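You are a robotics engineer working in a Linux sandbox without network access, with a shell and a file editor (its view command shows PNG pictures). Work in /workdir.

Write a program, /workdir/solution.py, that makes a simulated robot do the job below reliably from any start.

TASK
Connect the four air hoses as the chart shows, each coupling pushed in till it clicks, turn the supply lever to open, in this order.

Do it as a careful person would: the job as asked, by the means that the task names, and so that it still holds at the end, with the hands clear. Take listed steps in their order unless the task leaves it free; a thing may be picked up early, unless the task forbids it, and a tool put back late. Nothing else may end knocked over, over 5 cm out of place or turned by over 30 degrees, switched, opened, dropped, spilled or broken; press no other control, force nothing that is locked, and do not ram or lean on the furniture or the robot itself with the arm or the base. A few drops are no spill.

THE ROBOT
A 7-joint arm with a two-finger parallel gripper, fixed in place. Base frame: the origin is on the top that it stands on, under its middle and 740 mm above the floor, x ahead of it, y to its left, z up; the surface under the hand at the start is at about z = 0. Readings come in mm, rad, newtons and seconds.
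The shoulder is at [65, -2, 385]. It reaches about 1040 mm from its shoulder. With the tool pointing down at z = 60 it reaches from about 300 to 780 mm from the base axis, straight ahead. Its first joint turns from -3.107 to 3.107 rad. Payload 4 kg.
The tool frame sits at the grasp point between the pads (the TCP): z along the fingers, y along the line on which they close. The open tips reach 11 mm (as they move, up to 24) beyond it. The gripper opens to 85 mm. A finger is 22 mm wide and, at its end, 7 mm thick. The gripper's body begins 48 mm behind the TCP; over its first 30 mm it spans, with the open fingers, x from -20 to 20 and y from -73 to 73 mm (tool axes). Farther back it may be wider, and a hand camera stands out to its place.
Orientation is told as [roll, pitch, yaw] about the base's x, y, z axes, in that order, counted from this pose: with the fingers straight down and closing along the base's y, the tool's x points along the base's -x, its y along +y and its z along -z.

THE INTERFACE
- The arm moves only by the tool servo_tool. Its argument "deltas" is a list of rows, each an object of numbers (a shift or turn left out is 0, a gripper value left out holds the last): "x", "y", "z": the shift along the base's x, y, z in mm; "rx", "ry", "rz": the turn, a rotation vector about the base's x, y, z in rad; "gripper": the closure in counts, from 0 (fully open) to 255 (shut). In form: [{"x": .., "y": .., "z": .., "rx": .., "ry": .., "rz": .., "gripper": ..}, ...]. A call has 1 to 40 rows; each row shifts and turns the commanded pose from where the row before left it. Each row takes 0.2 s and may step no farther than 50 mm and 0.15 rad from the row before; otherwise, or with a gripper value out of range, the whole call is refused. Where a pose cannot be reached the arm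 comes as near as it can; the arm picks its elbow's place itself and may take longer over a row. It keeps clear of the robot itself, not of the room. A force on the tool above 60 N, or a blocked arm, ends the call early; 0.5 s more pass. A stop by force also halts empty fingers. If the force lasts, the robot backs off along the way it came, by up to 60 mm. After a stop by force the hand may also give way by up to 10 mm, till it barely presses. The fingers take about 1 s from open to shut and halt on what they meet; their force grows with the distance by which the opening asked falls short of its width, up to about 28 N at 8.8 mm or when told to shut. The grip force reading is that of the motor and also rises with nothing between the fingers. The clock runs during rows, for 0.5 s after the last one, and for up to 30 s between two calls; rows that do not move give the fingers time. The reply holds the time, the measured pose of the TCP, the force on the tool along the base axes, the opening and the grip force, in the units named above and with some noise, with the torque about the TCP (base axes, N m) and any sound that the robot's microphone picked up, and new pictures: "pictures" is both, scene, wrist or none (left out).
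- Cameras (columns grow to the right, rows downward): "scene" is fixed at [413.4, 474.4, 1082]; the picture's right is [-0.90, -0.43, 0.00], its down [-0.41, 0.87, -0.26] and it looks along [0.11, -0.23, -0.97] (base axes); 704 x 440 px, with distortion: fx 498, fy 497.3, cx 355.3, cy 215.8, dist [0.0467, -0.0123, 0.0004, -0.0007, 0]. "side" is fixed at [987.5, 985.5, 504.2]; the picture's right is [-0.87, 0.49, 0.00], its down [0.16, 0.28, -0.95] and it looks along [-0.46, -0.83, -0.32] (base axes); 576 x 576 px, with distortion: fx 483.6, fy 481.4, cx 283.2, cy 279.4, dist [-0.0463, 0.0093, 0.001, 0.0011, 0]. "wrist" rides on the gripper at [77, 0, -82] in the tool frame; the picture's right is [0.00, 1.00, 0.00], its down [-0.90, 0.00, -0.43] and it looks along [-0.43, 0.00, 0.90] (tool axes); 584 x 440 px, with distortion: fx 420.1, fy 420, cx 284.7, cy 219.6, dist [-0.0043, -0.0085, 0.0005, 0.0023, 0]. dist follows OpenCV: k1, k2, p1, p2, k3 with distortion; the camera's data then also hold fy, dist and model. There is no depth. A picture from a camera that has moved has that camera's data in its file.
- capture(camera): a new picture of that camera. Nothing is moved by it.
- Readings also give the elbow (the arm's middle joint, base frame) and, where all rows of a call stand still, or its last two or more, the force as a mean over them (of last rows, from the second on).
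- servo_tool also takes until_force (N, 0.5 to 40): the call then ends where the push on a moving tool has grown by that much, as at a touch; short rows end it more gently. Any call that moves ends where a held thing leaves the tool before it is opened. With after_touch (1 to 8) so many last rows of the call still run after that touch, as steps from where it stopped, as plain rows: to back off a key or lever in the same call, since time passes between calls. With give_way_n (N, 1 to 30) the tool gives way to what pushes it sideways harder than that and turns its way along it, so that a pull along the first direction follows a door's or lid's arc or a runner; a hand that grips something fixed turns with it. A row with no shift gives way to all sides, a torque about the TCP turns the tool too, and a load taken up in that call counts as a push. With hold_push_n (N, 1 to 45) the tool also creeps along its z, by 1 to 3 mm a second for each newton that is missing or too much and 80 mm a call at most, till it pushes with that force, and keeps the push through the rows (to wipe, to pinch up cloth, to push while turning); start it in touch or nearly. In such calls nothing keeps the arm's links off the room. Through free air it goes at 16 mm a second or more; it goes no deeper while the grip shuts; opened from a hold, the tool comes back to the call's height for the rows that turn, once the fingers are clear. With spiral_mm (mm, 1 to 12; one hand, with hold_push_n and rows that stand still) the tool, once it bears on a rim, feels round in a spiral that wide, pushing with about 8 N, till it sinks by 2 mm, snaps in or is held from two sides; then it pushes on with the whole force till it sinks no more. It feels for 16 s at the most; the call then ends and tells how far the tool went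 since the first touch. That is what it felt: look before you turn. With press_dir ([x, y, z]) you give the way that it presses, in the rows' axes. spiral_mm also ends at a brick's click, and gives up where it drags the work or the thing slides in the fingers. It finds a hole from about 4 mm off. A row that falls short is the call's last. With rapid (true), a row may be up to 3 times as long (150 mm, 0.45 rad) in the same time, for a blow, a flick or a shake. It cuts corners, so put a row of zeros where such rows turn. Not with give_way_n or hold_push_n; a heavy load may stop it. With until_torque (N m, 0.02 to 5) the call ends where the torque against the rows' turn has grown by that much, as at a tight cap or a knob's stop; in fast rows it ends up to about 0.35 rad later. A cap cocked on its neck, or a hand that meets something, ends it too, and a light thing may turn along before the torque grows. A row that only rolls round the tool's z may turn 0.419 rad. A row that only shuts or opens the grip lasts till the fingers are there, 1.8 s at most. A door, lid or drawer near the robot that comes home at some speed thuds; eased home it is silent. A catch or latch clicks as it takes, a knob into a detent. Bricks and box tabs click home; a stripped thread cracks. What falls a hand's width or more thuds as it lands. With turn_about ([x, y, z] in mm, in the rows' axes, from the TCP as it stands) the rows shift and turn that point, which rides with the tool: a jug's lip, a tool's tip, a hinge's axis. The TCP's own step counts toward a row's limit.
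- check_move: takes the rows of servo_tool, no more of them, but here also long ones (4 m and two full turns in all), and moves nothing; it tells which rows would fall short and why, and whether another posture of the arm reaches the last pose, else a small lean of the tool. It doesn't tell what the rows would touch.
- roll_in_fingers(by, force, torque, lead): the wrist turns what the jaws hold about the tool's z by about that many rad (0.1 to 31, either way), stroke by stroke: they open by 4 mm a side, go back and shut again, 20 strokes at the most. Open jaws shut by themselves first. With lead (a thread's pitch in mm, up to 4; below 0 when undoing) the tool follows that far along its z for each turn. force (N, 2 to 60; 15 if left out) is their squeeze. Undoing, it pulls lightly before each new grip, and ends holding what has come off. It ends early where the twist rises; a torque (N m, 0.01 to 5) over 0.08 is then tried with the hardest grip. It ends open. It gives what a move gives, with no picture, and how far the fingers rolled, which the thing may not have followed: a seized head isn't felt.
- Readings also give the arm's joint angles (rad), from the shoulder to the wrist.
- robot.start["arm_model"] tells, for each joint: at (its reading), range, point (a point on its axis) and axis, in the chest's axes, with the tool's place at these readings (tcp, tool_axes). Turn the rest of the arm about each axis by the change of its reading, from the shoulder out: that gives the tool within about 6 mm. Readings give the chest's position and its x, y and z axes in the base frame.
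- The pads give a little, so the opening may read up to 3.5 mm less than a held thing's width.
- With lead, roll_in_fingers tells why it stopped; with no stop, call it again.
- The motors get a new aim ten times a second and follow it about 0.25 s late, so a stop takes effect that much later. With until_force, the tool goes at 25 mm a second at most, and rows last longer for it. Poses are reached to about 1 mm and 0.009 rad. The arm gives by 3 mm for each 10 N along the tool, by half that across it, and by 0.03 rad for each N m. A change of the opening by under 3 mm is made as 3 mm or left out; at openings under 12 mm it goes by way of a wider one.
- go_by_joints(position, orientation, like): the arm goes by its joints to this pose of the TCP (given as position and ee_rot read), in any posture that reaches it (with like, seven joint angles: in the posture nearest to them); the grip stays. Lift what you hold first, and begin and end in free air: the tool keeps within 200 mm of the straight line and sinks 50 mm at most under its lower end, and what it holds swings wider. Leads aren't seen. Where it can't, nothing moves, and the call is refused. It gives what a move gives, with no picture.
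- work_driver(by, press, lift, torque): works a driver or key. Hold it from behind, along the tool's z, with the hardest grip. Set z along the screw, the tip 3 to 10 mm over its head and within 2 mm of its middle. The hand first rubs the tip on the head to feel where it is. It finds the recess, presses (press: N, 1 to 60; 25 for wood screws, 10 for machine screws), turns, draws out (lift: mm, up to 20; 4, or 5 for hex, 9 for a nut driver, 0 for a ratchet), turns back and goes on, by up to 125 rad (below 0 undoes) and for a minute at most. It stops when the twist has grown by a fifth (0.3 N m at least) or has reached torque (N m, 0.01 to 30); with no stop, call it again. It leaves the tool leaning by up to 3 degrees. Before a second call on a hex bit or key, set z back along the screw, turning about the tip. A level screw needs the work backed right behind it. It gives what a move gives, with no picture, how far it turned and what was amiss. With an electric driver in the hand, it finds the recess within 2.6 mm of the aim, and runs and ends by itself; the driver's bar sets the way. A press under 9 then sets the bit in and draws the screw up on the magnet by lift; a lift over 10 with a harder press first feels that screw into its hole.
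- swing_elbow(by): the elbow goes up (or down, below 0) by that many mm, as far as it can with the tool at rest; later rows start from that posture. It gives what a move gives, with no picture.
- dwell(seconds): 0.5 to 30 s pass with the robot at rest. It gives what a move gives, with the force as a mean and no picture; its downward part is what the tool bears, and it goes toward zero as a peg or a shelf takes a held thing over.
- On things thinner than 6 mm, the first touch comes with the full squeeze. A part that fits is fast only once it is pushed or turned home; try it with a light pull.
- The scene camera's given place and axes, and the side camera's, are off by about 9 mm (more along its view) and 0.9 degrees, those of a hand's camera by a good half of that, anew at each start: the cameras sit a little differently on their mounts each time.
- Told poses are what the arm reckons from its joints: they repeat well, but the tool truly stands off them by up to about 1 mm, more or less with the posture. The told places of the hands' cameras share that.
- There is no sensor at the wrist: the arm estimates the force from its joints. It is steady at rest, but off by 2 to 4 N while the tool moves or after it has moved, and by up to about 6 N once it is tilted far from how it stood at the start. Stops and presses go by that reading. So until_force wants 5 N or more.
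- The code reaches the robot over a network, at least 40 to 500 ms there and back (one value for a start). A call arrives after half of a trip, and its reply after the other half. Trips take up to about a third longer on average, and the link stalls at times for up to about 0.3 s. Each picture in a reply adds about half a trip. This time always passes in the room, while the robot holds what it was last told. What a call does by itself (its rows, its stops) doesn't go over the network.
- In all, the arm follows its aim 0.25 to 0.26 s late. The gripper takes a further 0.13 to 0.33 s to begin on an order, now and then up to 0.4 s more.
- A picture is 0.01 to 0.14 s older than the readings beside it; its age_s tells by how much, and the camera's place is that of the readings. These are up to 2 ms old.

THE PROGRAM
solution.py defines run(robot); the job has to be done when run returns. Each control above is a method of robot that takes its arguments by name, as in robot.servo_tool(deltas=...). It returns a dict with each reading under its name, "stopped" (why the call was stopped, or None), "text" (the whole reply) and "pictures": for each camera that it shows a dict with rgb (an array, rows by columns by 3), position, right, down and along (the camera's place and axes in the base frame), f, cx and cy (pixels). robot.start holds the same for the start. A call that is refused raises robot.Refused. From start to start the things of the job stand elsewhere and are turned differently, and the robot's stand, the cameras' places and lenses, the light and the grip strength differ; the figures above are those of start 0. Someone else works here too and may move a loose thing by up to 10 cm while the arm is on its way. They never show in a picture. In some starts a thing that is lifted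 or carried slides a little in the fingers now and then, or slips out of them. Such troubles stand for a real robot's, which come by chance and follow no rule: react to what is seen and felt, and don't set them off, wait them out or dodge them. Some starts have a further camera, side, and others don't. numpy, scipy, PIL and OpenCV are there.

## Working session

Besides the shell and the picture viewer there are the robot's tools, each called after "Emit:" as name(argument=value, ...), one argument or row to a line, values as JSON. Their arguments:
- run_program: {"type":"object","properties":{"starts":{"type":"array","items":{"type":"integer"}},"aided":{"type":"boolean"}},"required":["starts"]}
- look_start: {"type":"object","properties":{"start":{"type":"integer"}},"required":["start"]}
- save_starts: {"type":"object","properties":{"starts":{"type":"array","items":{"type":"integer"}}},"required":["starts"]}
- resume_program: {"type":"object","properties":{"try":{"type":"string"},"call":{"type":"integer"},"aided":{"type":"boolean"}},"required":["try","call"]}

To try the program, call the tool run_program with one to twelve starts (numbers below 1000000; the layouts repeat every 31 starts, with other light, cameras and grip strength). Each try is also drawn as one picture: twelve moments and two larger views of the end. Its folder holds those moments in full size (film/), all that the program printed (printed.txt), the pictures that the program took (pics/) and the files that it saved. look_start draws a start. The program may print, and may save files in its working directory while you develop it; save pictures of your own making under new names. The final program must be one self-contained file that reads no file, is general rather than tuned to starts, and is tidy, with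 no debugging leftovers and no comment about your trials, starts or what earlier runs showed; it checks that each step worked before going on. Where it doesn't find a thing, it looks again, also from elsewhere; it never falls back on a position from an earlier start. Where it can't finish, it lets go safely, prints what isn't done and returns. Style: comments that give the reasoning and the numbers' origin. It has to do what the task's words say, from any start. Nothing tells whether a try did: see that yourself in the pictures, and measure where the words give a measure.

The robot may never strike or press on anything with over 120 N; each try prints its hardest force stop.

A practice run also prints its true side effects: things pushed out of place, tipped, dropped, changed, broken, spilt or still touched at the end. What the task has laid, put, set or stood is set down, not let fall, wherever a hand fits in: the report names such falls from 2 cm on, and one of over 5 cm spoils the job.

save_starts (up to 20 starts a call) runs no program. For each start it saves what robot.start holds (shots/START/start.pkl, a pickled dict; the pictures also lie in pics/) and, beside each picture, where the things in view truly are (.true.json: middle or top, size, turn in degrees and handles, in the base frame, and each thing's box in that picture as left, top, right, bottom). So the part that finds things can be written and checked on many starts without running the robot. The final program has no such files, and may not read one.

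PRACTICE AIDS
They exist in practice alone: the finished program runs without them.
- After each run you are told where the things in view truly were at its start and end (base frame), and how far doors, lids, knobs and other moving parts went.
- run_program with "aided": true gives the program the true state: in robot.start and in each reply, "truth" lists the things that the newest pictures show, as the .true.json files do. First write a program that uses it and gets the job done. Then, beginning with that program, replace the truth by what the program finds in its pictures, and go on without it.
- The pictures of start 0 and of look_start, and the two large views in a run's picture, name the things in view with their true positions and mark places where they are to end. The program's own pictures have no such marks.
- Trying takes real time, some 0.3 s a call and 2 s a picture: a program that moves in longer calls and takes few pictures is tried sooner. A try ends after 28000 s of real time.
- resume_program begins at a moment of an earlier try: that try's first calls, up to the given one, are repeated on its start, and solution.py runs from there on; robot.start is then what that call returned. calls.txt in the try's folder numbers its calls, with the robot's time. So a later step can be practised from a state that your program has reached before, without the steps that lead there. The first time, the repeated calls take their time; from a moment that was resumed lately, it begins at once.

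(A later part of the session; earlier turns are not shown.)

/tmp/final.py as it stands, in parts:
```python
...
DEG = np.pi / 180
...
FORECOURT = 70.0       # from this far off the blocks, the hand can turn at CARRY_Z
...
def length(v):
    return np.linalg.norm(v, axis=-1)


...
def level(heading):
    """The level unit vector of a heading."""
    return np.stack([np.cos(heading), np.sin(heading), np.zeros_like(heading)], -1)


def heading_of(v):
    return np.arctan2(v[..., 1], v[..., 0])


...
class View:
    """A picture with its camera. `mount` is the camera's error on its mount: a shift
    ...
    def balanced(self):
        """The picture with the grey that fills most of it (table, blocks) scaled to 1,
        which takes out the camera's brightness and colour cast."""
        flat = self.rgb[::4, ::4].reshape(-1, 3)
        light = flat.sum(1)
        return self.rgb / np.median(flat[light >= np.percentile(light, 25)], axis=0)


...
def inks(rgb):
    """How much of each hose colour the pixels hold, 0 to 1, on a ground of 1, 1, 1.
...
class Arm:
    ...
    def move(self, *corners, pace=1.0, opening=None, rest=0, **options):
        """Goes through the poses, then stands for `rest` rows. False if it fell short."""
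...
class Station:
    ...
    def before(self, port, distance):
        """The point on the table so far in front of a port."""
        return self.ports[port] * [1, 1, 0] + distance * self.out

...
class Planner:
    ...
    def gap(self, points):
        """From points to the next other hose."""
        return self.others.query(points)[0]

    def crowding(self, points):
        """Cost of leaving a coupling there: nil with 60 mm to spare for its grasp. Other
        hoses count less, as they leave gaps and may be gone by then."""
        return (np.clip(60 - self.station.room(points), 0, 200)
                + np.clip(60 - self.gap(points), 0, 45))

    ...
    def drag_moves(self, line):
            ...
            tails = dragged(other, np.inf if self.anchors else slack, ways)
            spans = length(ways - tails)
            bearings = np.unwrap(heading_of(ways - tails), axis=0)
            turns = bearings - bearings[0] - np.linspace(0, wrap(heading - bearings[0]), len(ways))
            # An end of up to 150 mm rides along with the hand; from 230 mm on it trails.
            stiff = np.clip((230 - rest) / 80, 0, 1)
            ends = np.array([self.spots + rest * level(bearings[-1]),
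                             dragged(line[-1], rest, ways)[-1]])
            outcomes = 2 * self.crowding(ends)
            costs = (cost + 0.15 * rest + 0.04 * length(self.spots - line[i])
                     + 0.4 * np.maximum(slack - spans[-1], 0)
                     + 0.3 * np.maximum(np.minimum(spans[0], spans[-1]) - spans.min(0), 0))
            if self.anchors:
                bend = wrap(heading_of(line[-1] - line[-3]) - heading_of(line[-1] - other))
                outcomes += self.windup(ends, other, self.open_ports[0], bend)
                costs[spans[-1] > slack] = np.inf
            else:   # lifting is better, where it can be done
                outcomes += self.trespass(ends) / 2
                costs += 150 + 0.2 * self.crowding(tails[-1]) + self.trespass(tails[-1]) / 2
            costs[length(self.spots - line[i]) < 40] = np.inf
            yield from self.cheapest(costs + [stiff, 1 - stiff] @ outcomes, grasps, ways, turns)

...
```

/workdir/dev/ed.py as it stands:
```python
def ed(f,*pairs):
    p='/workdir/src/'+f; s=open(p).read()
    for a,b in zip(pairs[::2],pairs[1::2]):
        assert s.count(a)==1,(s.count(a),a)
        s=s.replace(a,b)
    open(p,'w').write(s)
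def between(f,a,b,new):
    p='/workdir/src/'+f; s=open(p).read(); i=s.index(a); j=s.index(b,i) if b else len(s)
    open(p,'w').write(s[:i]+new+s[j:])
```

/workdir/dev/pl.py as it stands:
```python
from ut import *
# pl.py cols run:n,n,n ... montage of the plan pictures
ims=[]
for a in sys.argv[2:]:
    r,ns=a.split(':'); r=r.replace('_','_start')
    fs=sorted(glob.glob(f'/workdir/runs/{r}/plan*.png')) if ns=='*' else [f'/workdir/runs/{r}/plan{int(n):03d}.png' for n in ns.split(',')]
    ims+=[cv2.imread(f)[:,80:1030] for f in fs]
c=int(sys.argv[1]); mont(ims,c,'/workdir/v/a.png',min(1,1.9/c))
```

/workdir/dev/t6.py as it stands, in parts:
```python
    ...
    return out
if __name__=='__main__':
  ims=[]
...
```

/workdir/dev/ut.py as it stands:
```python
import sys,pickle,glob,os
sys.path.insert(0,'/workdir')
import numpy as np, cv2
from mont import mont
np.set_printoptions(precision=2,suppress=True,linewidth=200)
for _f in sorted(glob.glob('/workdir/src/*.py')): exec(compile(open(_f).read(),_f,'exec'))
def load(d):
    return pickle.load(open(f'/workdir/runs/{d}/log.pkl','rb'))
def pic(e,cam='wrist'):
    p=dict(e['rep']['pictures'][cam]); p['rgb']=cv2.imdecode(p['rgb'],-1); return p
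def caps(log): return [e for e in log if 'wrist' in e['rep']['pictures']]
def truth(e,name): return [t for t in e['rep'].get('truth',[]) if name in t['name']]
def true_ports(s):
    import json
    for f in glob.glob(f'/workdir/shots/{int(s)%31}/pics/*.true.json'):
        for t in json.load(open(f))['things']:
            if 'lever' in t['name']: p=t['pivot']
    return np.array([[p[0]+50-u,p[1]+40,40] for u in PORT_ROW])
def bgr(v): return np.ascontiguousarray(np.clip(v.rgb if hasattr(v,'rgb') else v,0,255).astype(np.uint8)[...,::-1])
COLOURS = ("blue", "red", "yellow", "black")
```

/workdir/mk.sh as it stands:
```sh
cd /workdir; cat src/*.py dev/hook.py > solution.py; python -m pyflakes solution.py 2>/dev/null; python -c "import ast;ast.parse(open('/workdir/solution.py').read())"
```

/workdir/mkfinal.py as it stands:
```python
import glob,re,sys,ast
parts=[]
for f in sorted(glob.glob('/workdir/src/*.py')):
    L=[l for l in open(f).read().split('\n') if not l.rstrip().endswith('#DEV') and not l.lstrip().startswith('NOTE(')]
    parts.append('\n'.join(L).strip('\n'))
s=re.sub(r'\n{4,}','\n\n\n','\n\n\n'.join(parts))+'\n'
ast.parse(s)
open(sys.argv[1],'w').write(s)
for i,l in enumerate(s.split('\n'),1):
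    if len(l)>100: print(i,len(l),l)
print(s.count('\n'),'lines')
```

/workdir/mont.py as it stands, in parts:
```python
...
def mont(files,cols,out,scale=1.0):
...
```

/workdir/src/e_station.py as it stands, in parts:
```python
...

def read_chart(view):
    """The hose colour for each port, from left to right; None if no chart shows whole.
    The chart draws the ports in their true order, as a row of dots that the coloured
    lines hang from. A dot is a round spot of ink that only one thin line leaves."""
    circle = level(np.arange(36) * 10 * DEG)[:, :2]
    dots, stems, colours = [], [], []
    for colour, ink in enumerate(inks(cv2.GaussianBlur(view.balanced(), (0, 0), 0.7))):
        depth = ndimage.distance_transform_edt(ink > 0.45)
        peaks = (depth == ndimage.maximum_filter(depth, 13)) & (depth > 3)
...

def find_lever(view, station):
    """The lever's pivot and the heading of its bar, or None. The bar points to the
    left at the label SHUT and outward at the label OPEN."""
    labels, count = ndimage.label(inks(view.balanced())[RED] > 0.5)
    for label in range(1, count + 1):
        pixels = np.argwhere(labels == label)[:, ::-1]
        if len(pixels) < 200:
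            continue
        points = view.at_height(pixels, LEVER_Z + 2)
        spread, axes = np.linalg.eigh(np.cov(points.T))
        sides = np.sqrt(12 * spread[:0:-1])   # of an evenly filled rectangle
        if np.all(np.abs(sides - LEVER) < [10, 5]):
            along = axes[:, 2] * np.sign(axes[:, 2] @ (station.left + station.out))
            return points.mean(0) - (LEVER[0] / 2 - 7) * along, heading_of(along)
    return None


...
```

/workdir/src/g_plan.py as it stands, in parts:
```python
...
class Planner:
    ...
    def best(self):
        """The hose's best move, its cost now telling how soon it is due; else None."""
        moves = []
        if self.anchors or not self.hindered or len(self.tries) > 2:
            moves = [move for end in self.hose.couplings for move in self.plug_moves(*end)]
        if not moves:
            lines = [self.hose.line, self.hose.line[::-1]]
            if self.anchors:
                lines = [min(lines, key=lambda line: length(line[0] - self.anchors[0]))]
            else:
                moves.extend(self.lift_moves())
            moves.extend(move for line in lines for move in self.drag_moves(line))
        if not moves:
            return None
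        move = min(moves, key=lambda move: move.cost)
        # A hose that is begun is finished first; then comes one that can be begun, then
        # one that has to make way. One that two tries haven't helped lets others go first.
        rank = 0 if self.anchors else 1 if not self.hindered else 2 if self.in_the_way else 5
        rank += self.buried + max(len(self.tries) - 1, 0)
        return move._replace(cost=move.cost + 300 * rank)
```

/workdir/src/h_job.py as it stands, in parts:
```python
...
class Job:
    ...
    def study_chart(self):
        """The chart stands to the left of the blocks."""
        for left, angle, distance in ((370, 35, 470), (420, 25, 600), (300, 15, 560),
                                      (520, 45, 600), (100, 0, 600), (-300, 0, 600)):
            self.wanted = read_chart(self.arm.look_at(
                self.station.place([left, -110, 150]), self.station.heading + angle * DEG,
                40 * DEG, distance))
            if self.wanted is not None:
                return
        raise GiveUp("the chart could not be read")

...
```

View /workdir/v/a.png

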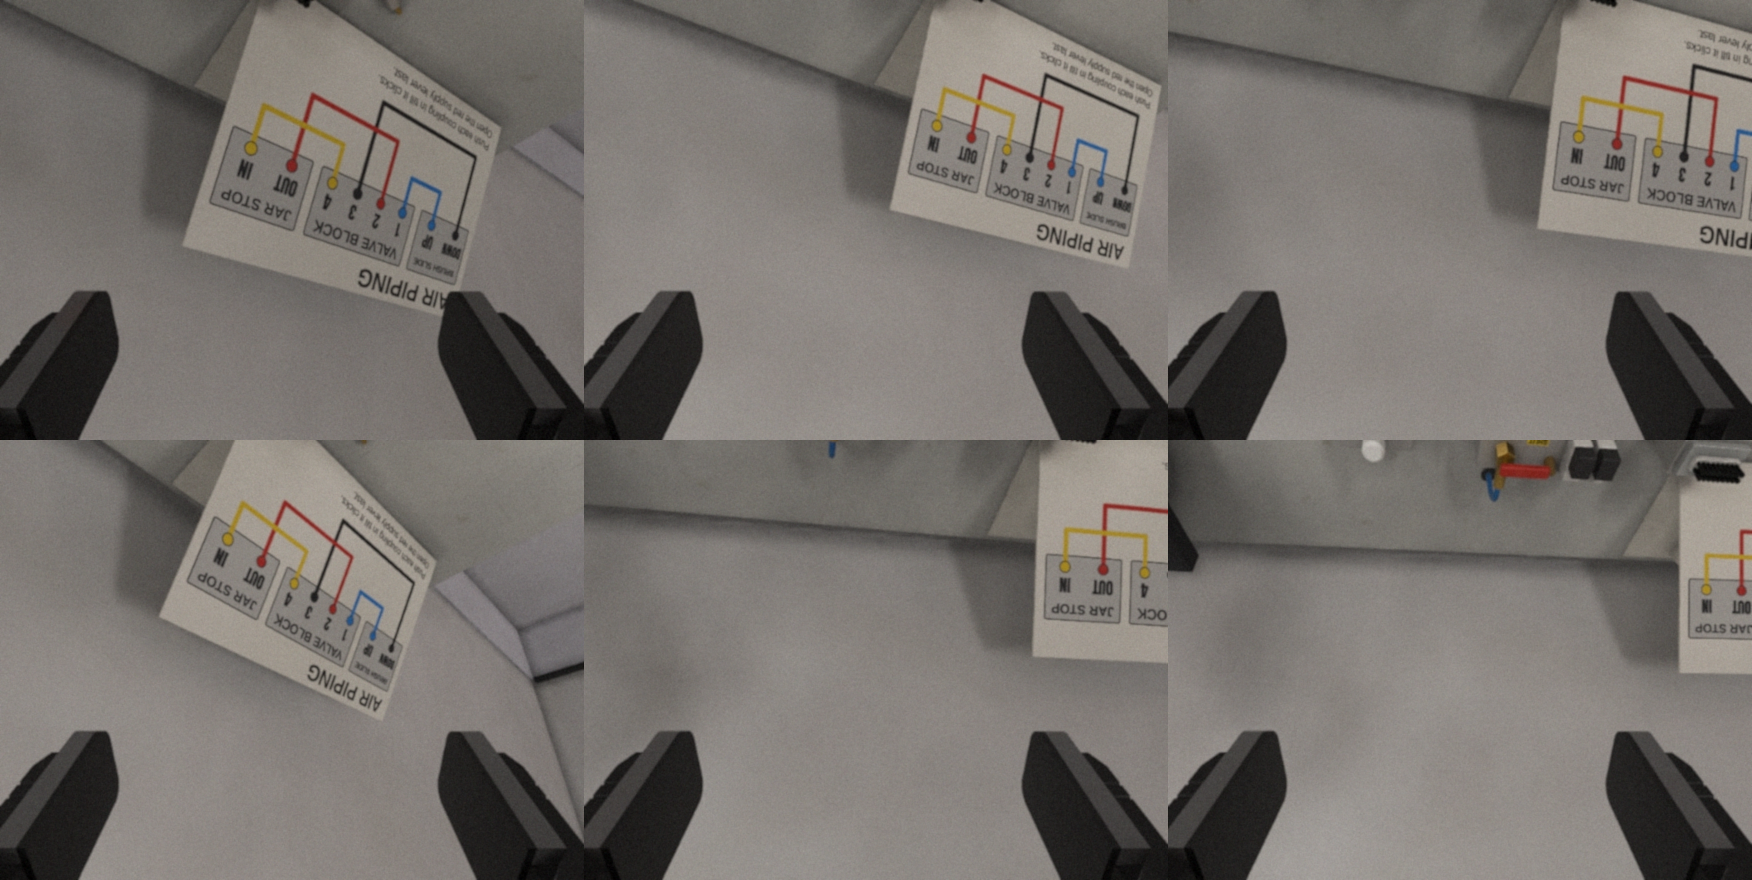

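```bash
cd /workdir/dev; cat > t22.py <<'E'
from t6 import *
f='/tmp/charts.pkl'
C=pickle.load(open(f,'rb')) if os.path.exists(f) else {}
for d in sorted(glob.glob('/workdir/runs/0[123]*_start*')):
    r=os.path.basename(d)
    if r in C or not os.path.exists(d+'/log.pkl'): continue
    C[r]=[pic(e) for e in caps(load(r)) if 'study_chart' in e.get('stack',[])]
pickle.dump(C,open(f,'wb'))
print(sum(map(len,C.values())),{r:len(v) for r,v in C.items() if len(v)>1})
circle = level(np.arange(36) * 10 * DEG)[:, :2]
for p in [C['029_start1002'][i] for i in (0,1,3)]:
    view=View(p,np.zeros(6)); out=[]
    for colour, ink in enumerate(inks(cv2.GaussianBlur(view.balanced(), (0, 0), 0.7))):
        depth = ndimage.distance_transform_edt(ink > 0.45)
        peaks = (depth == ndimage.maximum_filter(depth, 13)) & (depth > 2.5)
        labels, count = ndimage.label(ndimage.binary_dilation(peaks, iterations=2))
        for row, column in ndimage.maximum_position(depth, labels, range(1, count + 1)):
            rim = [column, row] + 1.9 * depth[row, column] * circle
            inked = ndimage.map_coordinates(ink, rim.T[::-1], order=1) > 0.35
            if 100<row<260: out.append(('BRYK'[colour],int(column),int(row),round(float(depth[row,column]),1),round(float(inked.mean()),2)))
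    print(out)
E
python t22.py
```

```text
98 {'024_start29': 3, '027_start29': 3, '029_start1002': 6}
[('B', 402, 212, 4.0, 0.08), ('B', 431, 225, 3.6, 0.08), ('R', 374, 128, 2.8, 0.28), ('R', 291, 165, 5.0, 0.08), ('R', 380, 204, 3.6, 0.06), ('Y', 265, 107, 3.6, 0.28), ('Y', 279, 113, 2.8, 0.36), ('Y', 259, 121, 2.8, 0.36), ('Y', 292, 119, 2.8, 0.36), ('Y', 302, 124, 3.6, 0.25), ('Y', 320, 133, 2.8, 0.33), ('Y', 254, 136, 3.0, 0.36), ('Y', 334, 140, 2.8, 0.33), ('Y', 341, 144, 2.8, 0.33), ('Y', 251, 148, 5.8, 0.11), ('Y', 332, 183, 4.5, 0.11), ('K', 208, 110, 14.3, 0.22), ('K', 243, 168, 4.0, 0.47), ('K', 289, 185, 3.2, 0.75), ('K', 357, 193, 4.5, 0.08), ('K', 455, 235, 3.0, 0.06), ('K', 426, 242, 3.2, 0.17), ('K', 448, 250, 4.1, 0.19), ('K', 454, 252, 4.1, 0.19)]
[('B', 488, 172, 3.0, 0.11), ('B', 516, 181, 3.0, 0.11), ('R', 387, 138, 4.0, 0.08), ('R', 467, 165, 3.0, 0.11), ('Y', 393, 101, 3.0, 0.31), ('Y', 353, 126, 4.1, 0.11), ('Y', 422, 149, 3.6, 0.11), ('K', 299, 102, 12.6, 0.39), ('K', 303, 104, 12.6, 0.36), ('K', 313, 108, 12.1, 0.28), ('K', 349, 141, 3.6, 0.22), ('K', 385, 155, 4.0, 0.25), ('K', 445, 157, 4.0, 0.06), ('K', 540, 190, 3.0, 0.08), ('K', 513, 199, 3.2, 0.17), ('K', 535, 204, 4.1, 0.19), ('K', 541, 206, 4.1, 0.19)]
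[('B', 350, 179, 3.0, 0.11), ('B', 372, 196, 2.8, 0.08), ('R', 261, 122, 4.1, 0.08), ('R', 332, 169, 3.0, 0.08), ('Y', 294, 143, 4.0, 0.08), ('K', 220, 114, 4.0, 0.25), ('K', 256, 141, 3.2, 0.69), ('K', 314, 156, 4.0, 0.06), ('K', 391, 208, 2.8, 0.06), ('K', 367, 211, 3.2, 0.11), ('K', 383, 219, 3.6, 0.19), ('K', 583, 226, 5.0, 0.19), ('K', 565, 231, 5.0, 0.36), ('K', 548, 237, 5.4, 0.39), ('K', 539, 239, 5.8, 0.22)]
```

```bash
cd /workdir/dev; cp ../src/e_station.py /tmp/e_old.py; python - <<'E'
from ed import *
between('e_station.py','def read_chart(view):','def find_lever','''def chart_dots(ink, threshold):
    """Round spots of ink that just one thin line leaves: their pixels and that line's way."""
    circle = level(np.arange(72) * 5 * DEG)[:, :2]
    depth = ndimage.distance_transform_edt(ink > threshold)
    peaks = (depth == ndimage.maximum_filter(depth, 17)) & (depth > 4) & (depth < 20)
    labels, count = ndimage.label(ndimage.binary_dilation(peaks, iterations=4))
    for row, column in ndimage.maximum_position(depth, labels, range(1, count + 1)):
        # Even the shortest line runs on for 8 times its dot's radius, unlike a letter.
        rims = [column, row] + np.multiply.outer(np.arange(1.9, 5, 0.5) * depth[row, column], circle)
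        inked = ndimage.map_coordinates(ink, rims.T[::-1], order=1) > 0.7 * threshold
        if inked[:, 0].mean() < 0.25 and inked.all(1).any():
            yield np.r_[column, row, circle[inked.all(1)].mean(0)]


def read_chart(view):
    """The hose colour for each port, from left to right; None if no chart shows whole.
    The chart draws the ports in their true order, as a row of dots that the coloured
    lines hang from. Far dots are only 5 pixels wide, so the picture is doubled."""
    picture = cv2.GaussianBlur(cv2.resize(view.balanced(), None, fx=2, fy=2), (0, 0), 1.2)
    for threshold in (0.45, 0.6, 0.33):
        found = np.reshape([np.r_[dot, colour] for colour, ink in enumerate(inks(picture))
                            for dot in chart_dots(ink, threshold)], (-1, 5))
        dots, stems, colours = found[:, :2], found[:, 2:4], found[:, 4].astype(int)
        for first, last in itertools.permutations(dots, 2):
            span = length(last - first)
            if span < 160:
                continue
            right = (last - first) / span
            down = np.array([-right[1], right[0]])
            along = (dots - first) @ right
            in_row = ((np.abs((dots - first) @ down) < 6) & (stems @ down > 0.6)
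                      & (np.abs(along - span / 2) < span / 2 + 1))
            # The dots stand about evenly; one that stands far off is no part of the row.
            if (np.all(np.bincount(colours[in_row], minlength=4) == 2)
                    and np.diff(np.sort(along[in_row])).max() < 0.27 * span):
                return colours[in_row][np.argsort(along[in_row])]
    return None


''')
E
cat > t23.py <<'E'
from t6 import *
from multiprocessing import Pool
import collections
C=pickle.load(open('/tmp/charts.pkl','rb'))
new=read_chart
s=open('/tmp/e_old.py').read(); exec(s[s.index('def read_chart'):s.index('def find_lever')]); old=read_chart
W=[3,0,0,1,3,2,1,2]
def work(a):
    cv2.setNumThreads(1)
    r,i,sc,bl,nz=a; p=dict(C[r][i]); im=p['rgb'].astype(np.float32)
    im=cv2.resize(im,None,fx=sc,fy=sc,interpolation=cv2.INTER_AREA)
    if bl: im=cv2.GaussianBlur(im,(0,0),bl)
    im+=np.random.default_rng(0).normal(0,nz,im.shape).astype(np.float32); p['rgb']=np.clip(im,0,255)
    v=View(p,np.zeros(6)); out=[]
    for f in (old,new):
        t=time.time(); x=f(v); out.append('none' if x is None else 'ok' if list(x)==W else 'WRONG')
    return a,out,time.time()-t
if __name__=='__main__':
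  for cfg in ((1,0,0),(.8,.5,3),(.65,.5,2),(1,1,5)):
    res=Pool(2).map(work,[(r,i,*cfg) for r in C for i in range(len(C[r]))])
    print(cfg,[dict(collections.Counter(o[k] for _,o,_ in res)) for k in (0,1)],round(max(t for *_,t in res),1),[(a[0],a[1],o[1]) for a,o,_ in res if o[1]!='ok'][:14])
E
python t23.py
```

```text
(1, 0, 0) [{'ok': 88, 'none': 10}, {'ok': 95, 'none': 3}] 1.3 [('029_start1002', 2, 'none'), ('029_start1002', 4, 'none'), ('029_start1002', 5, 'none')]
(0.8, 0.5, 3) [{'ok': 33, 'none': 65}, {'ok': 92, 'none': 6}] 0.8 [('027_start29', 1, 'none'), ('029_start1002', 1, 'none'), ('029_start1002', 2, 'none'), ('029_start1002', 3, 'none'), ('029_start1002', 4, 'none'), ('029_start1002', 5, 'none')]
(0.65, 0.5, 2) [{'none': 98}, {'ok': 85, 'none': 13}] 0.5 [('015_start10', 0, 'none'), ('016_start10', 0, 'none'), ('024_start29', 0, 'none'), ('024_start29', 1, 'none'), ('024_start29', 2, 'none'), ('027_start29', 0, 'none'), ('027_start29', 1, 'none'), ('029_start1002', 0, 'none'), ('029_start1002', 1, 'none'), ('029_start1002', 2, 'none'), ('029_start1002', 3, 'none'), ('029_start1002', 4, 'none'), ('029_start1002', 5, 'none')]
(1, 1, 5) [{'ok': 83, 'none': 15}, {'ok': 90, 'none': 8}] 1.2 [('024_start29', 0, 'none'), ('024_start29', 1, 'none'), ('027_start29', 1, 'none'), ('029_start1002', 1, 'none'), ('029_start1002', 2, 'none'), ('029_start1002', 3, 'none'), ('029_start1002', 4, 'none'), ('029_start1002', 5, 'none')]
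```

```bash
cd /workdir/dev; python - <<'E'
from ed import *
ed('h_job.py','''((370, 35, 470), (420, 25, 600), (300, 15, 560),
                                      (520, 45, 600), (100, 0, 600), (-300, 0, 600)):''','''((370, 35, 470), (400, 30, 380), (420, 25, 560),
                                      (300, 15, 560), (520, 40, 520), (100, 0, 600),
                                      (-300, 0, 600)):''')
E
awk '$1>=302 && $1<=440' ../runs/029_start1000/notes.txt | cut -c1-110; cat sh.py; python - <<'E'
from t6 import *
log=load('029_start1000'); ns=[e['n'] for e in log if e['name']=='capture' and 'insert' in e['stack']]
print(ns)
ims=[bgr(View(pic(log[n-1]),np.zeros(6))) for n in (ns[1],ns[4],ns[-1])]
ims+=[cv2.resize(cv2.imread(f'/workdir/runs/029_start1000/plan{n}.png')[:,200:900],(584,440)) for n in (265,302,385)]
mont(ims,3,'/workdir/v/a.png',1)
E
```

```text
302 480.9 PLAN [('blu', 2, 321)] -> ('blue', 2)
304 484.1 confirm [-0.3 -0.   0. ] 0.54 0.0 301.46
309 492.2 grip 11.7 [ 1.  -0.   0.3  0.  -0.   0. ] [ 0.2 -1.6 -0.9]
318 508.8 push [-0.7 11.  -0.1] [ 1.  11.3 -2.2] 11.7 None
319 510.1 push [-0.4 10.9  0.4] [ 1.6 16.5 -3.7] 11.7 None
321 511.0 miss 10.66 []
326 515.8 miss 10.66 []
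331 520.9 miss 10.76 []
336 525.9 miss 10.16 []
341 530.9 miss 10.86 []
346 536.1 miss 10.66 []
351 541.1 miss 10.76 []
356 546.1 miss 10.77 []
361 552.4 push [-0.3  7.7 -0.5] [ 1.3  5.8 -3.1] 11.7 None
362 553.7 push [-0.1  5.   1.3] [ 1.4  8.  -0.9] 11.7 None
363 555.0 push [-0.   4.9  1.4] [ 0.4 12.3  0.9] 11.7 None
364 556.4 push [0.1 4.5 1.1] [ 0.4 17.   0.9] 11.7 None
365 557.7 push [-0.   4.2  0.5] [ 0.6 20.7  1.5] 11.7 None
366 559.0 push [-0.   4.   0.2] [ 0.9 26.3  0.7] 11.7 None
367 560.3 push [-0.2  3.7  0.2] [ 1.6 30.1  0.1] 11.7 None
367 560.3 sway
368 561.6 push [ 0.1  3.5 -0.5] [ 0.2 29.6  5.4] 11.7 None
368 561.6 sway
369 562.9 push [-0.6  2.3  1.3] [ 5.4 27.7 -1.5] 11.7 None
369 562.9 sway
370 564.5 push [0.4 2.2 0.9] [-4.2 27.8  2.9] 11.7 None
370 564.5 sway
371 565.8 push [ 0.4 -2.4  3.1] [ 0.3 24.5 -0.6] 11.7 snap
385 586.1 PLAN [('blu', 1, 42)] -> ('blue', 1)
389 592.0 confirm [-0.2 -0.   0. ] -0.37 0.0 166.87
394 599.6 grip 11.7 [-0.4  0.6  0.1  0.  -0.   0. ] [ 0.1 -0.9 -0.7]
404 619.5 push [-0.5 11.   0.8] [0.8 9.6 0. ] 11.3 None
405 620.8 push [-0.1 11.1  0.2] [-0.8 12.6  0.5] 11.3 None
406 622.1 push [-0.2 10.9  0.3] [ 0.4 15.7 -0.3] 11.3 None
408 623.2 miss 11.04 []
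413 628.0 miss 10.24 []
418 633.0 miss 10.84 []
423 639.3 push [-0.7  7.4 -1. ] [ 2.8  5.9 -4.3] 11.3 None
424 640.7 push [0.1 4.5 0.7] [ 2.8  7.5 -3.9] 11.3 None
425 642.0 push [-0.2  4.5  1. ] [ 2.4 10.6 -3.6] 11.3 None
426 643.3 push [-0.1  3.7  1.2] [ 2.3 14.8 -2.7] 11.3 None
427 644.6 push [-0.1  3.2  1. ] [ 3.  18.1 -1.9] 11.3 None
428 645.9 push [0.1 2.8 0.8] [ 2.4 21.1 -0.9] 11.3 None
429 647.3 push [0.  2.5 0.6] [ 3.  23.9 -0.7] 11.3 None
430 648.6 push [0.1 1.8 0.9] [ 3.5 27.  -0.7] 11.3 None
430 648.6 sway
431 649.9 push [0.4 1.8 0.6] [ 0.2 26.1  5.2] 11.3 None
432 651.2 push [0.4 1.7 0.4] [ 1.4 29.9  5.6] 11.3 None
432 651.2 sway
433 652.5 push [-0.8  1.3  0.9] [10.1 30.8 -1.6] 11.3 None
433 652.5 sway
434 654.1 push [ 1.  -2.5  1.9] [-2.3 27.5  5.6] 11.3 snap
from ut import *
# sh.py RUN cols n n n ... : montage of the pictures of these calls
log=load(sys.argv[1]); ims=[]
for e in log:
    if str(e['n']) in sys.argv[4:]:
        for c in e['rep']['pictures']:
            im=bgr(pic(e,c)['rgb']); cv2.putText(im,str(e['n']),(5,20),0,.7,(0,255,255),2); ims.append(im)
mont(ims,int(sys.argv[2]),'/workdir/v/a.png',float(sys.argv[3]))
[100, 321, 326, 331, 336, 341, 346, 351, 356, 408, 413, 418]
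```

View /workdir/v/a.png

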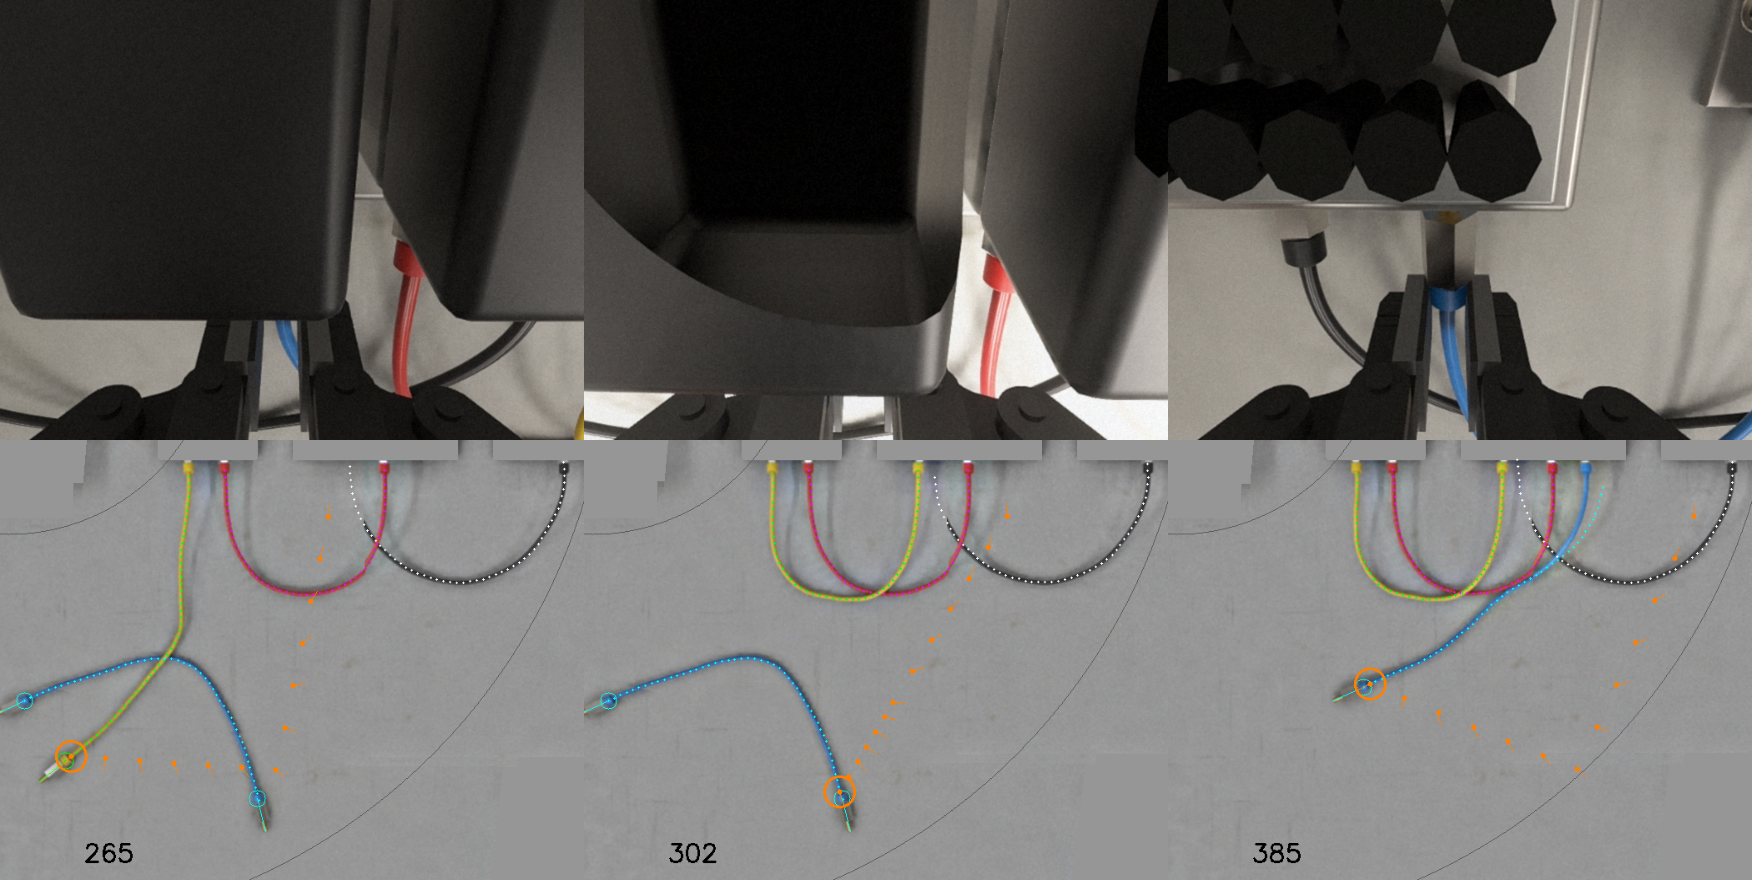

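```bash
cd /workdir/dev; grep PLAN ../runs/029_start1001/notes.txt | cut -c1-150 | sed -n 4,14p; python pl.py 3 029_1001:113,149,167,176,195,217,248,268,288,306,324,355
```

```text
113 198.0 PLAN [('blu', 2, 320), ('red', None, 2420), ('yel', None, 2438), ('bla', None, 1541)] -> ('blue', 2)
149 253.4 PLAN [('blu', None, 7), ('red', None, 2425), ('yel', None, 1222), ('bla', None, 327)] -> ('blue', None)
167 287.0 PLAN [('blu', 1, 26), ('red', None, 2431), ('yel', None, 1222), ('bla', None, 328)] -> ('blue', 1)
176 301.6 PLAN [('blu', None, 317), ('red', None, 2431), ('yel', None, 1222), ('bla', None, 328)] -> ('blue', None)
195 335.0 PLAN [('blu', 1, 631), ('red', None, 2425), ('yel', None, 1221), ('bla', None, 330)] -> ('black', None)
217 393.2 PLAN [('blu', 1, 631), ('red', None, 2437), ('yel', 5, 310), ('bla', 4, 314)] -> ('yellow', 5)
248 441.9 PLAN [('blu', None, 187), ('red', None, 2430), ('yel', None, 130), ('bla', 4, 314)] -> ('yellow', None)
268 477.7 PLAN [('blu', None, 264), ('red', None, 2445), ('yel', None, 137), ('bla', 4, 314)] -> ('yellow', None)
288 515.7 PLAN [('blu', None, 182), ('red', None, 2449), ('yel', 7, 312), ('bla', 4, 314)] -> ('blue', None)
306 550.6 PLAN [('blu', None, 166), ('red', None, 2556), ('yel', 7, 312), ('bla', 4, 314)] -> ('blue', None)
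324 584.6 PLAN [('blu', 1, 318), ('red', None, 2418), ('yel', 7, 314), ('bla', 4, 314)] -> ('black', 4)
```

View /workdir/v/a.png

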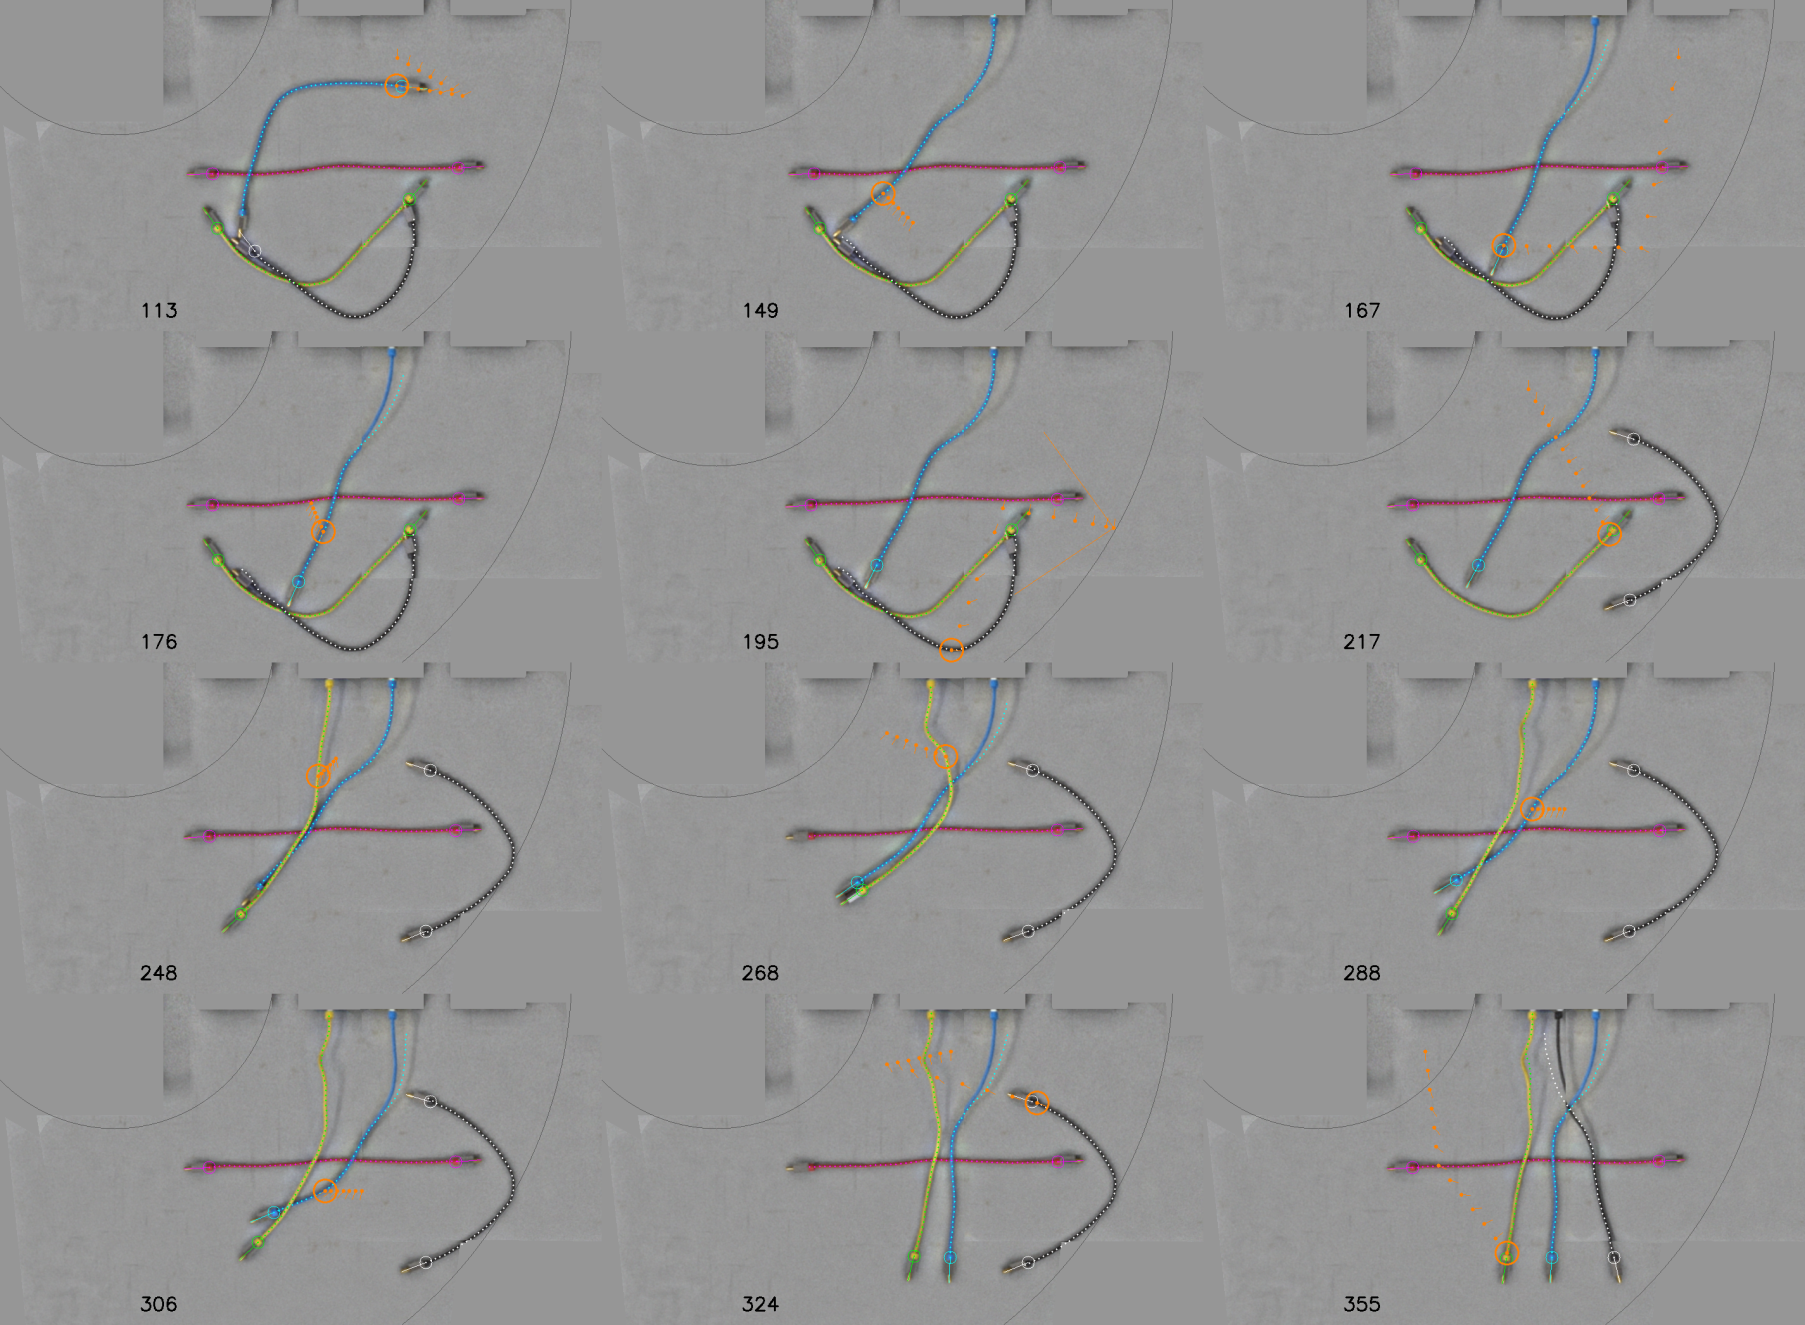

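```bash
cd /workdir/dev; tail -8 ../src/g_plan.py; python - <<'E'
from ed import *
if 'vain' not in open('/workdir/src/g_plan.py').read():
    ed('g_plan.py','''        rank += self.buried + max(len(self.tries) - 1, 0)
''','''        in_vain = len(self.tries)
        if self.anchors and move.port is not None:   # drags that freed its end did help
            in_vain = np.sum(length(self.tries - self.station.before(move.port, FORECOURT)) < 1)
        rank += self.buried + max(in_vain - 1, 0)
''')
E
grep PLAN ../runs/029_start1010/notes.txt | cut -c1-150 | sed -n 2,12p; python pl.py 3 029_1010:122,146,171,246,265,291,311,331,354 029_1007:139,158,176,242,259,277
```

```text
        if not moves:
            return None
        move = min(moves, key=lambda move: move.cost)
        # A hose that is begun is finished first; then comes one that can be begun, then
        # one that has to make way. One that two tries haven't helped lets others go first.
        rank = 0 if self.anchors else 1 if not self.hindered else 2 if self.in_the_way else 5
        rank += self.buried + max(len(self.tries) - 1, 0)
        return move._replace(cost=move.cost + 300 * rank)
70 138.3 PLAN [('blu', None, 1677), ('red', None, 791), ('yel', 5, 456), ('bla', None, 1507)] -> ('yellow', 5)
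122 231.7 PLAN [('blu', 1, 1255), ('red', 3, 364), ('yel', None, 58), ('bla', None, 1507)] -> ('yellow', None)
146 287.1 PLAN [('blu', None, 1679), ('red', None, 1560), ('yel', None, 37), ('bla', None, 1507)] -> ('yellow', None)
171 341.0 PLAN [('blu', None, 1672), ('red', None, 1587), ('yel', 7, 318), ('bla', None, 1524)] -> ('yellow', 7)
209 411.2 PLAN [('blu', 1, 1253), ('red', 3, 362), ('bla', None, 1507)] -> ('red', 3)
246 475.9 PLAN [('blu', 1, 348), ('red', None, 117), ('bla', None, 1507)] -> ('red', None)
265 513.9 PLAN [('blu', None, 1652), ('red', None, 117), ('bla', None, 1507)] -> ('red', None)
291 565.7 PLAN [('blu', 1, 393), ('red', None, 376), ('bla', None, 1507)] -> ('red', None)
311 604.3 PLAN [('blu', None, 1511), ('red', None, 1515), ('bla', None, 1507)] -> ('black', None)
331 660.5 PLAN [('blu', None, 1516), ('red', None, 613), ('bla', None, 1507)] -> ('red', None)
354 707.4 PLAN [('blu', None, 1537), ('red', 6, 911), ('bla', None, 1541)] -> ('red', 6)
```

View /workdir/v/a.png

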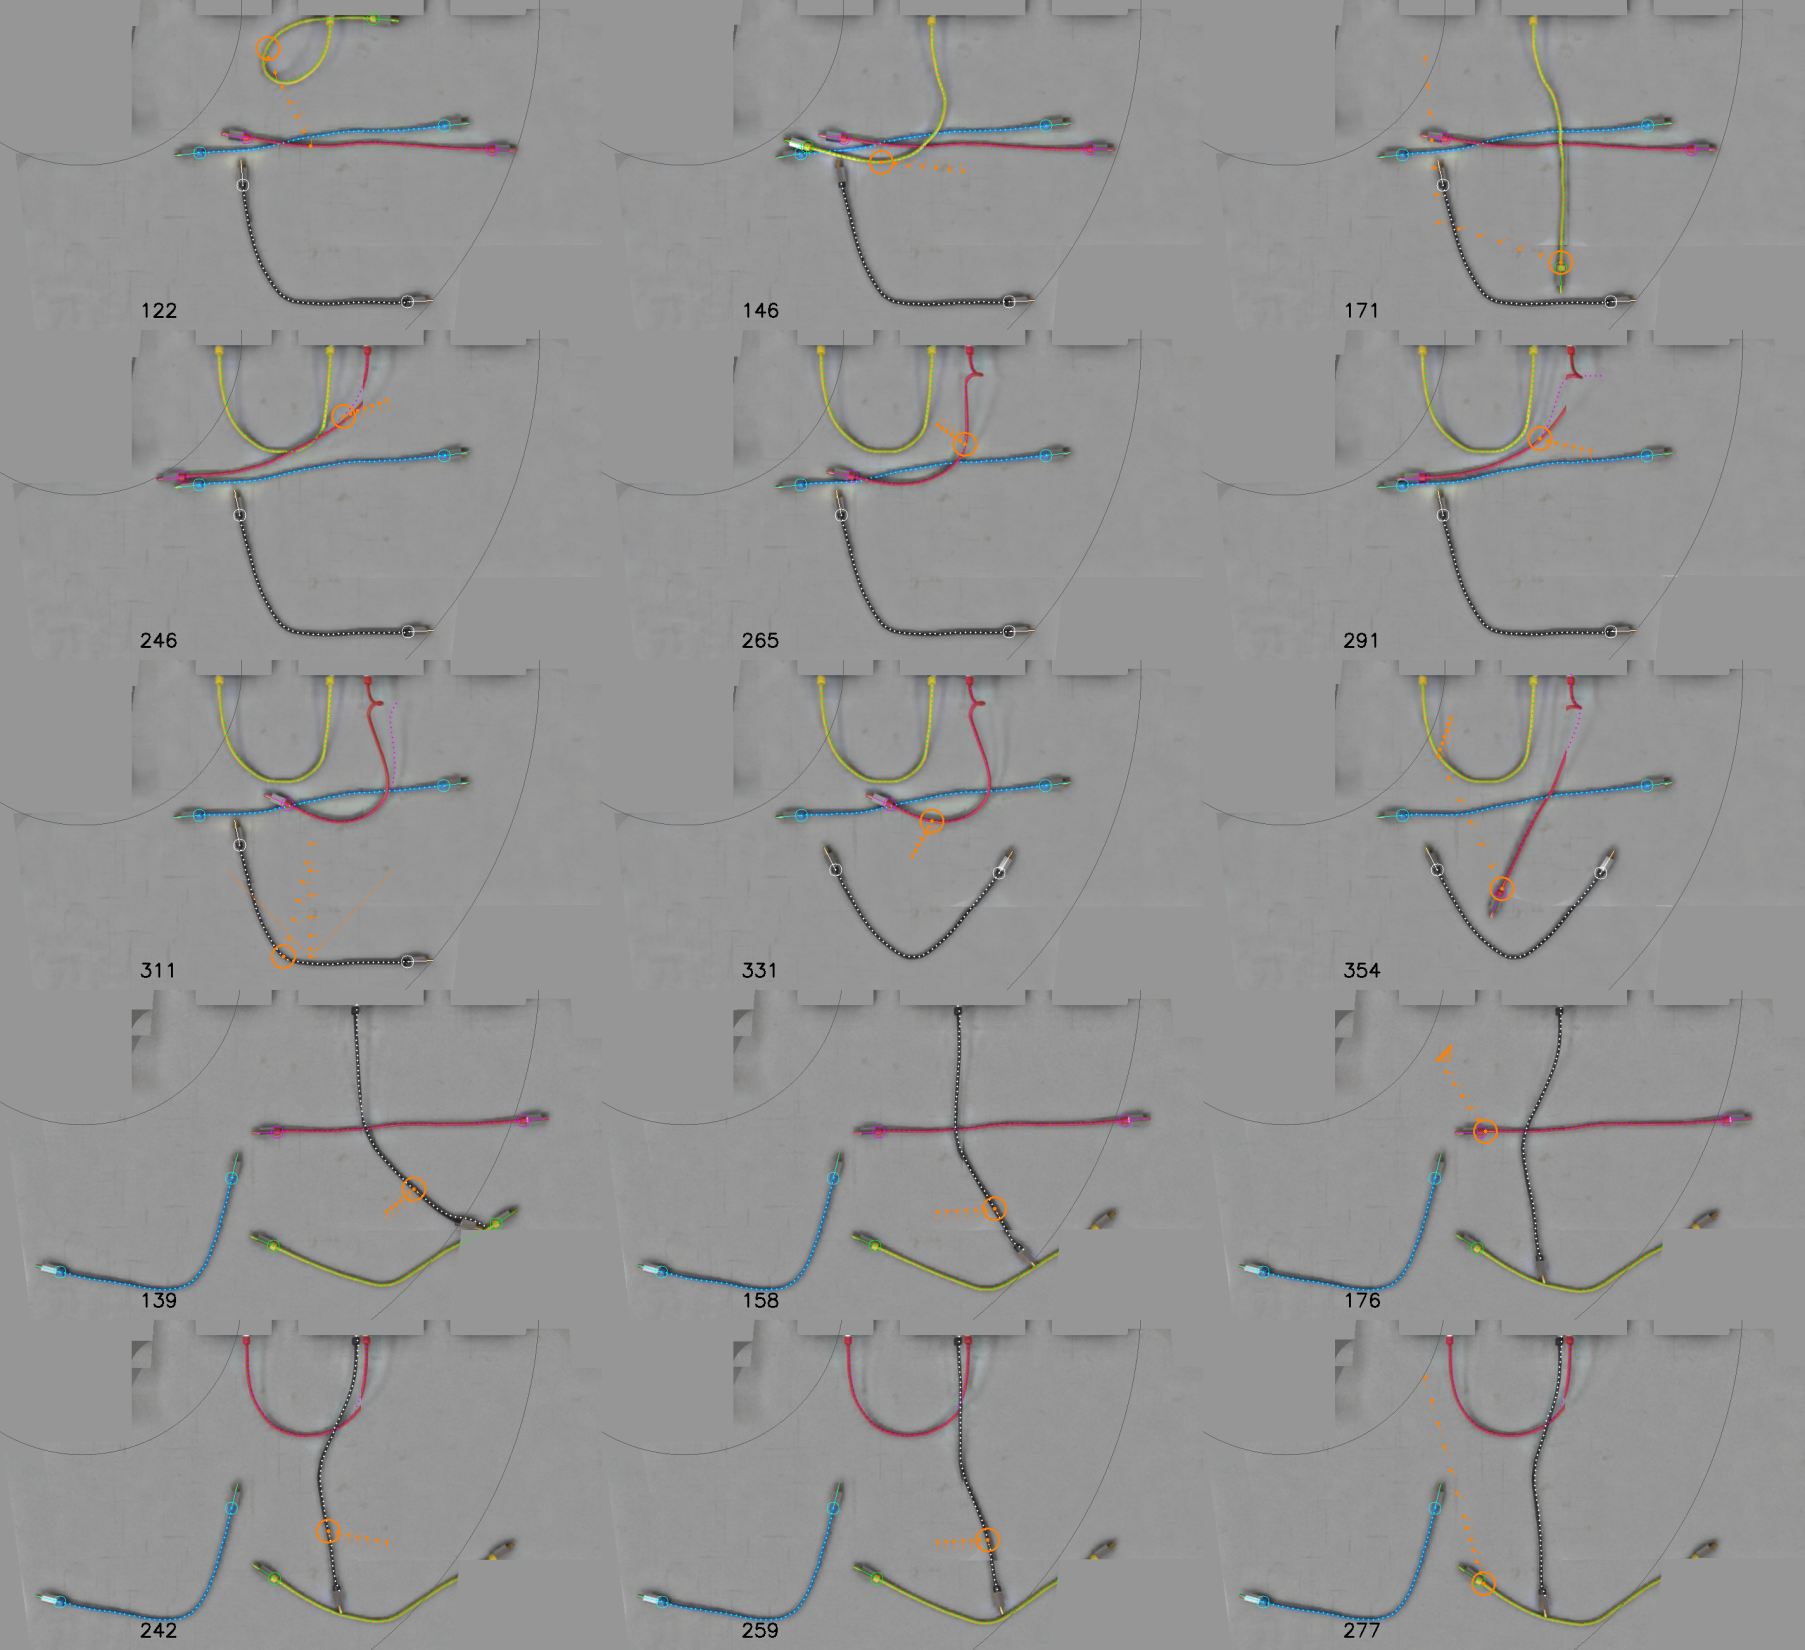

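```bash
cd /workdir/dev; python - <<'E'
from ed import *
if 'curl' not in open('/workdir/src/g_plan.py').read():
  ed('g_plan.py','''                costs[spans[-1] > slack] = np.inf
''','''                costs += 3 * np.maximum(150 - spans[-1], 0)   # so short a stretch would curl
                costs[spans[-1] > slack] = np.inf
''','''            outcomes = 2 * self.crowding(ends)
''','''            nipples = ends + 35 * level(heading_of(ends - self.spots))
            outcomes = 2 * self.crowding(ends) + 2 * np.maximum(25 - self.gap(nipples), 0)
''')
E
cd ..; sh mk.sh; python mkfinal.py /tmp/final.py; cd dev; python t12.py 2 027_1:41,203
```

```text
543 101         rims = [column, row] + np.multiply.outer(np.arange(1.9, 5, 0.5) * depth[row, column], circle)
1418 lines
027_start1 41 0.8 [('B', 'K', 1, 1, None, 1529), ('R', '', 1, 0, None, 1505), ('Y', '', 1, 1, None, 605), ('K', '', 1, 1, None, 838)]
027_start1 203 0.8 [('B', '', 1, 0, None, 1516), ('R', '', 1, 0, None, 1522), ('Y', 'B', 1, 0, None, 2414), ('K', '', 0, 1, None, 313)]
```

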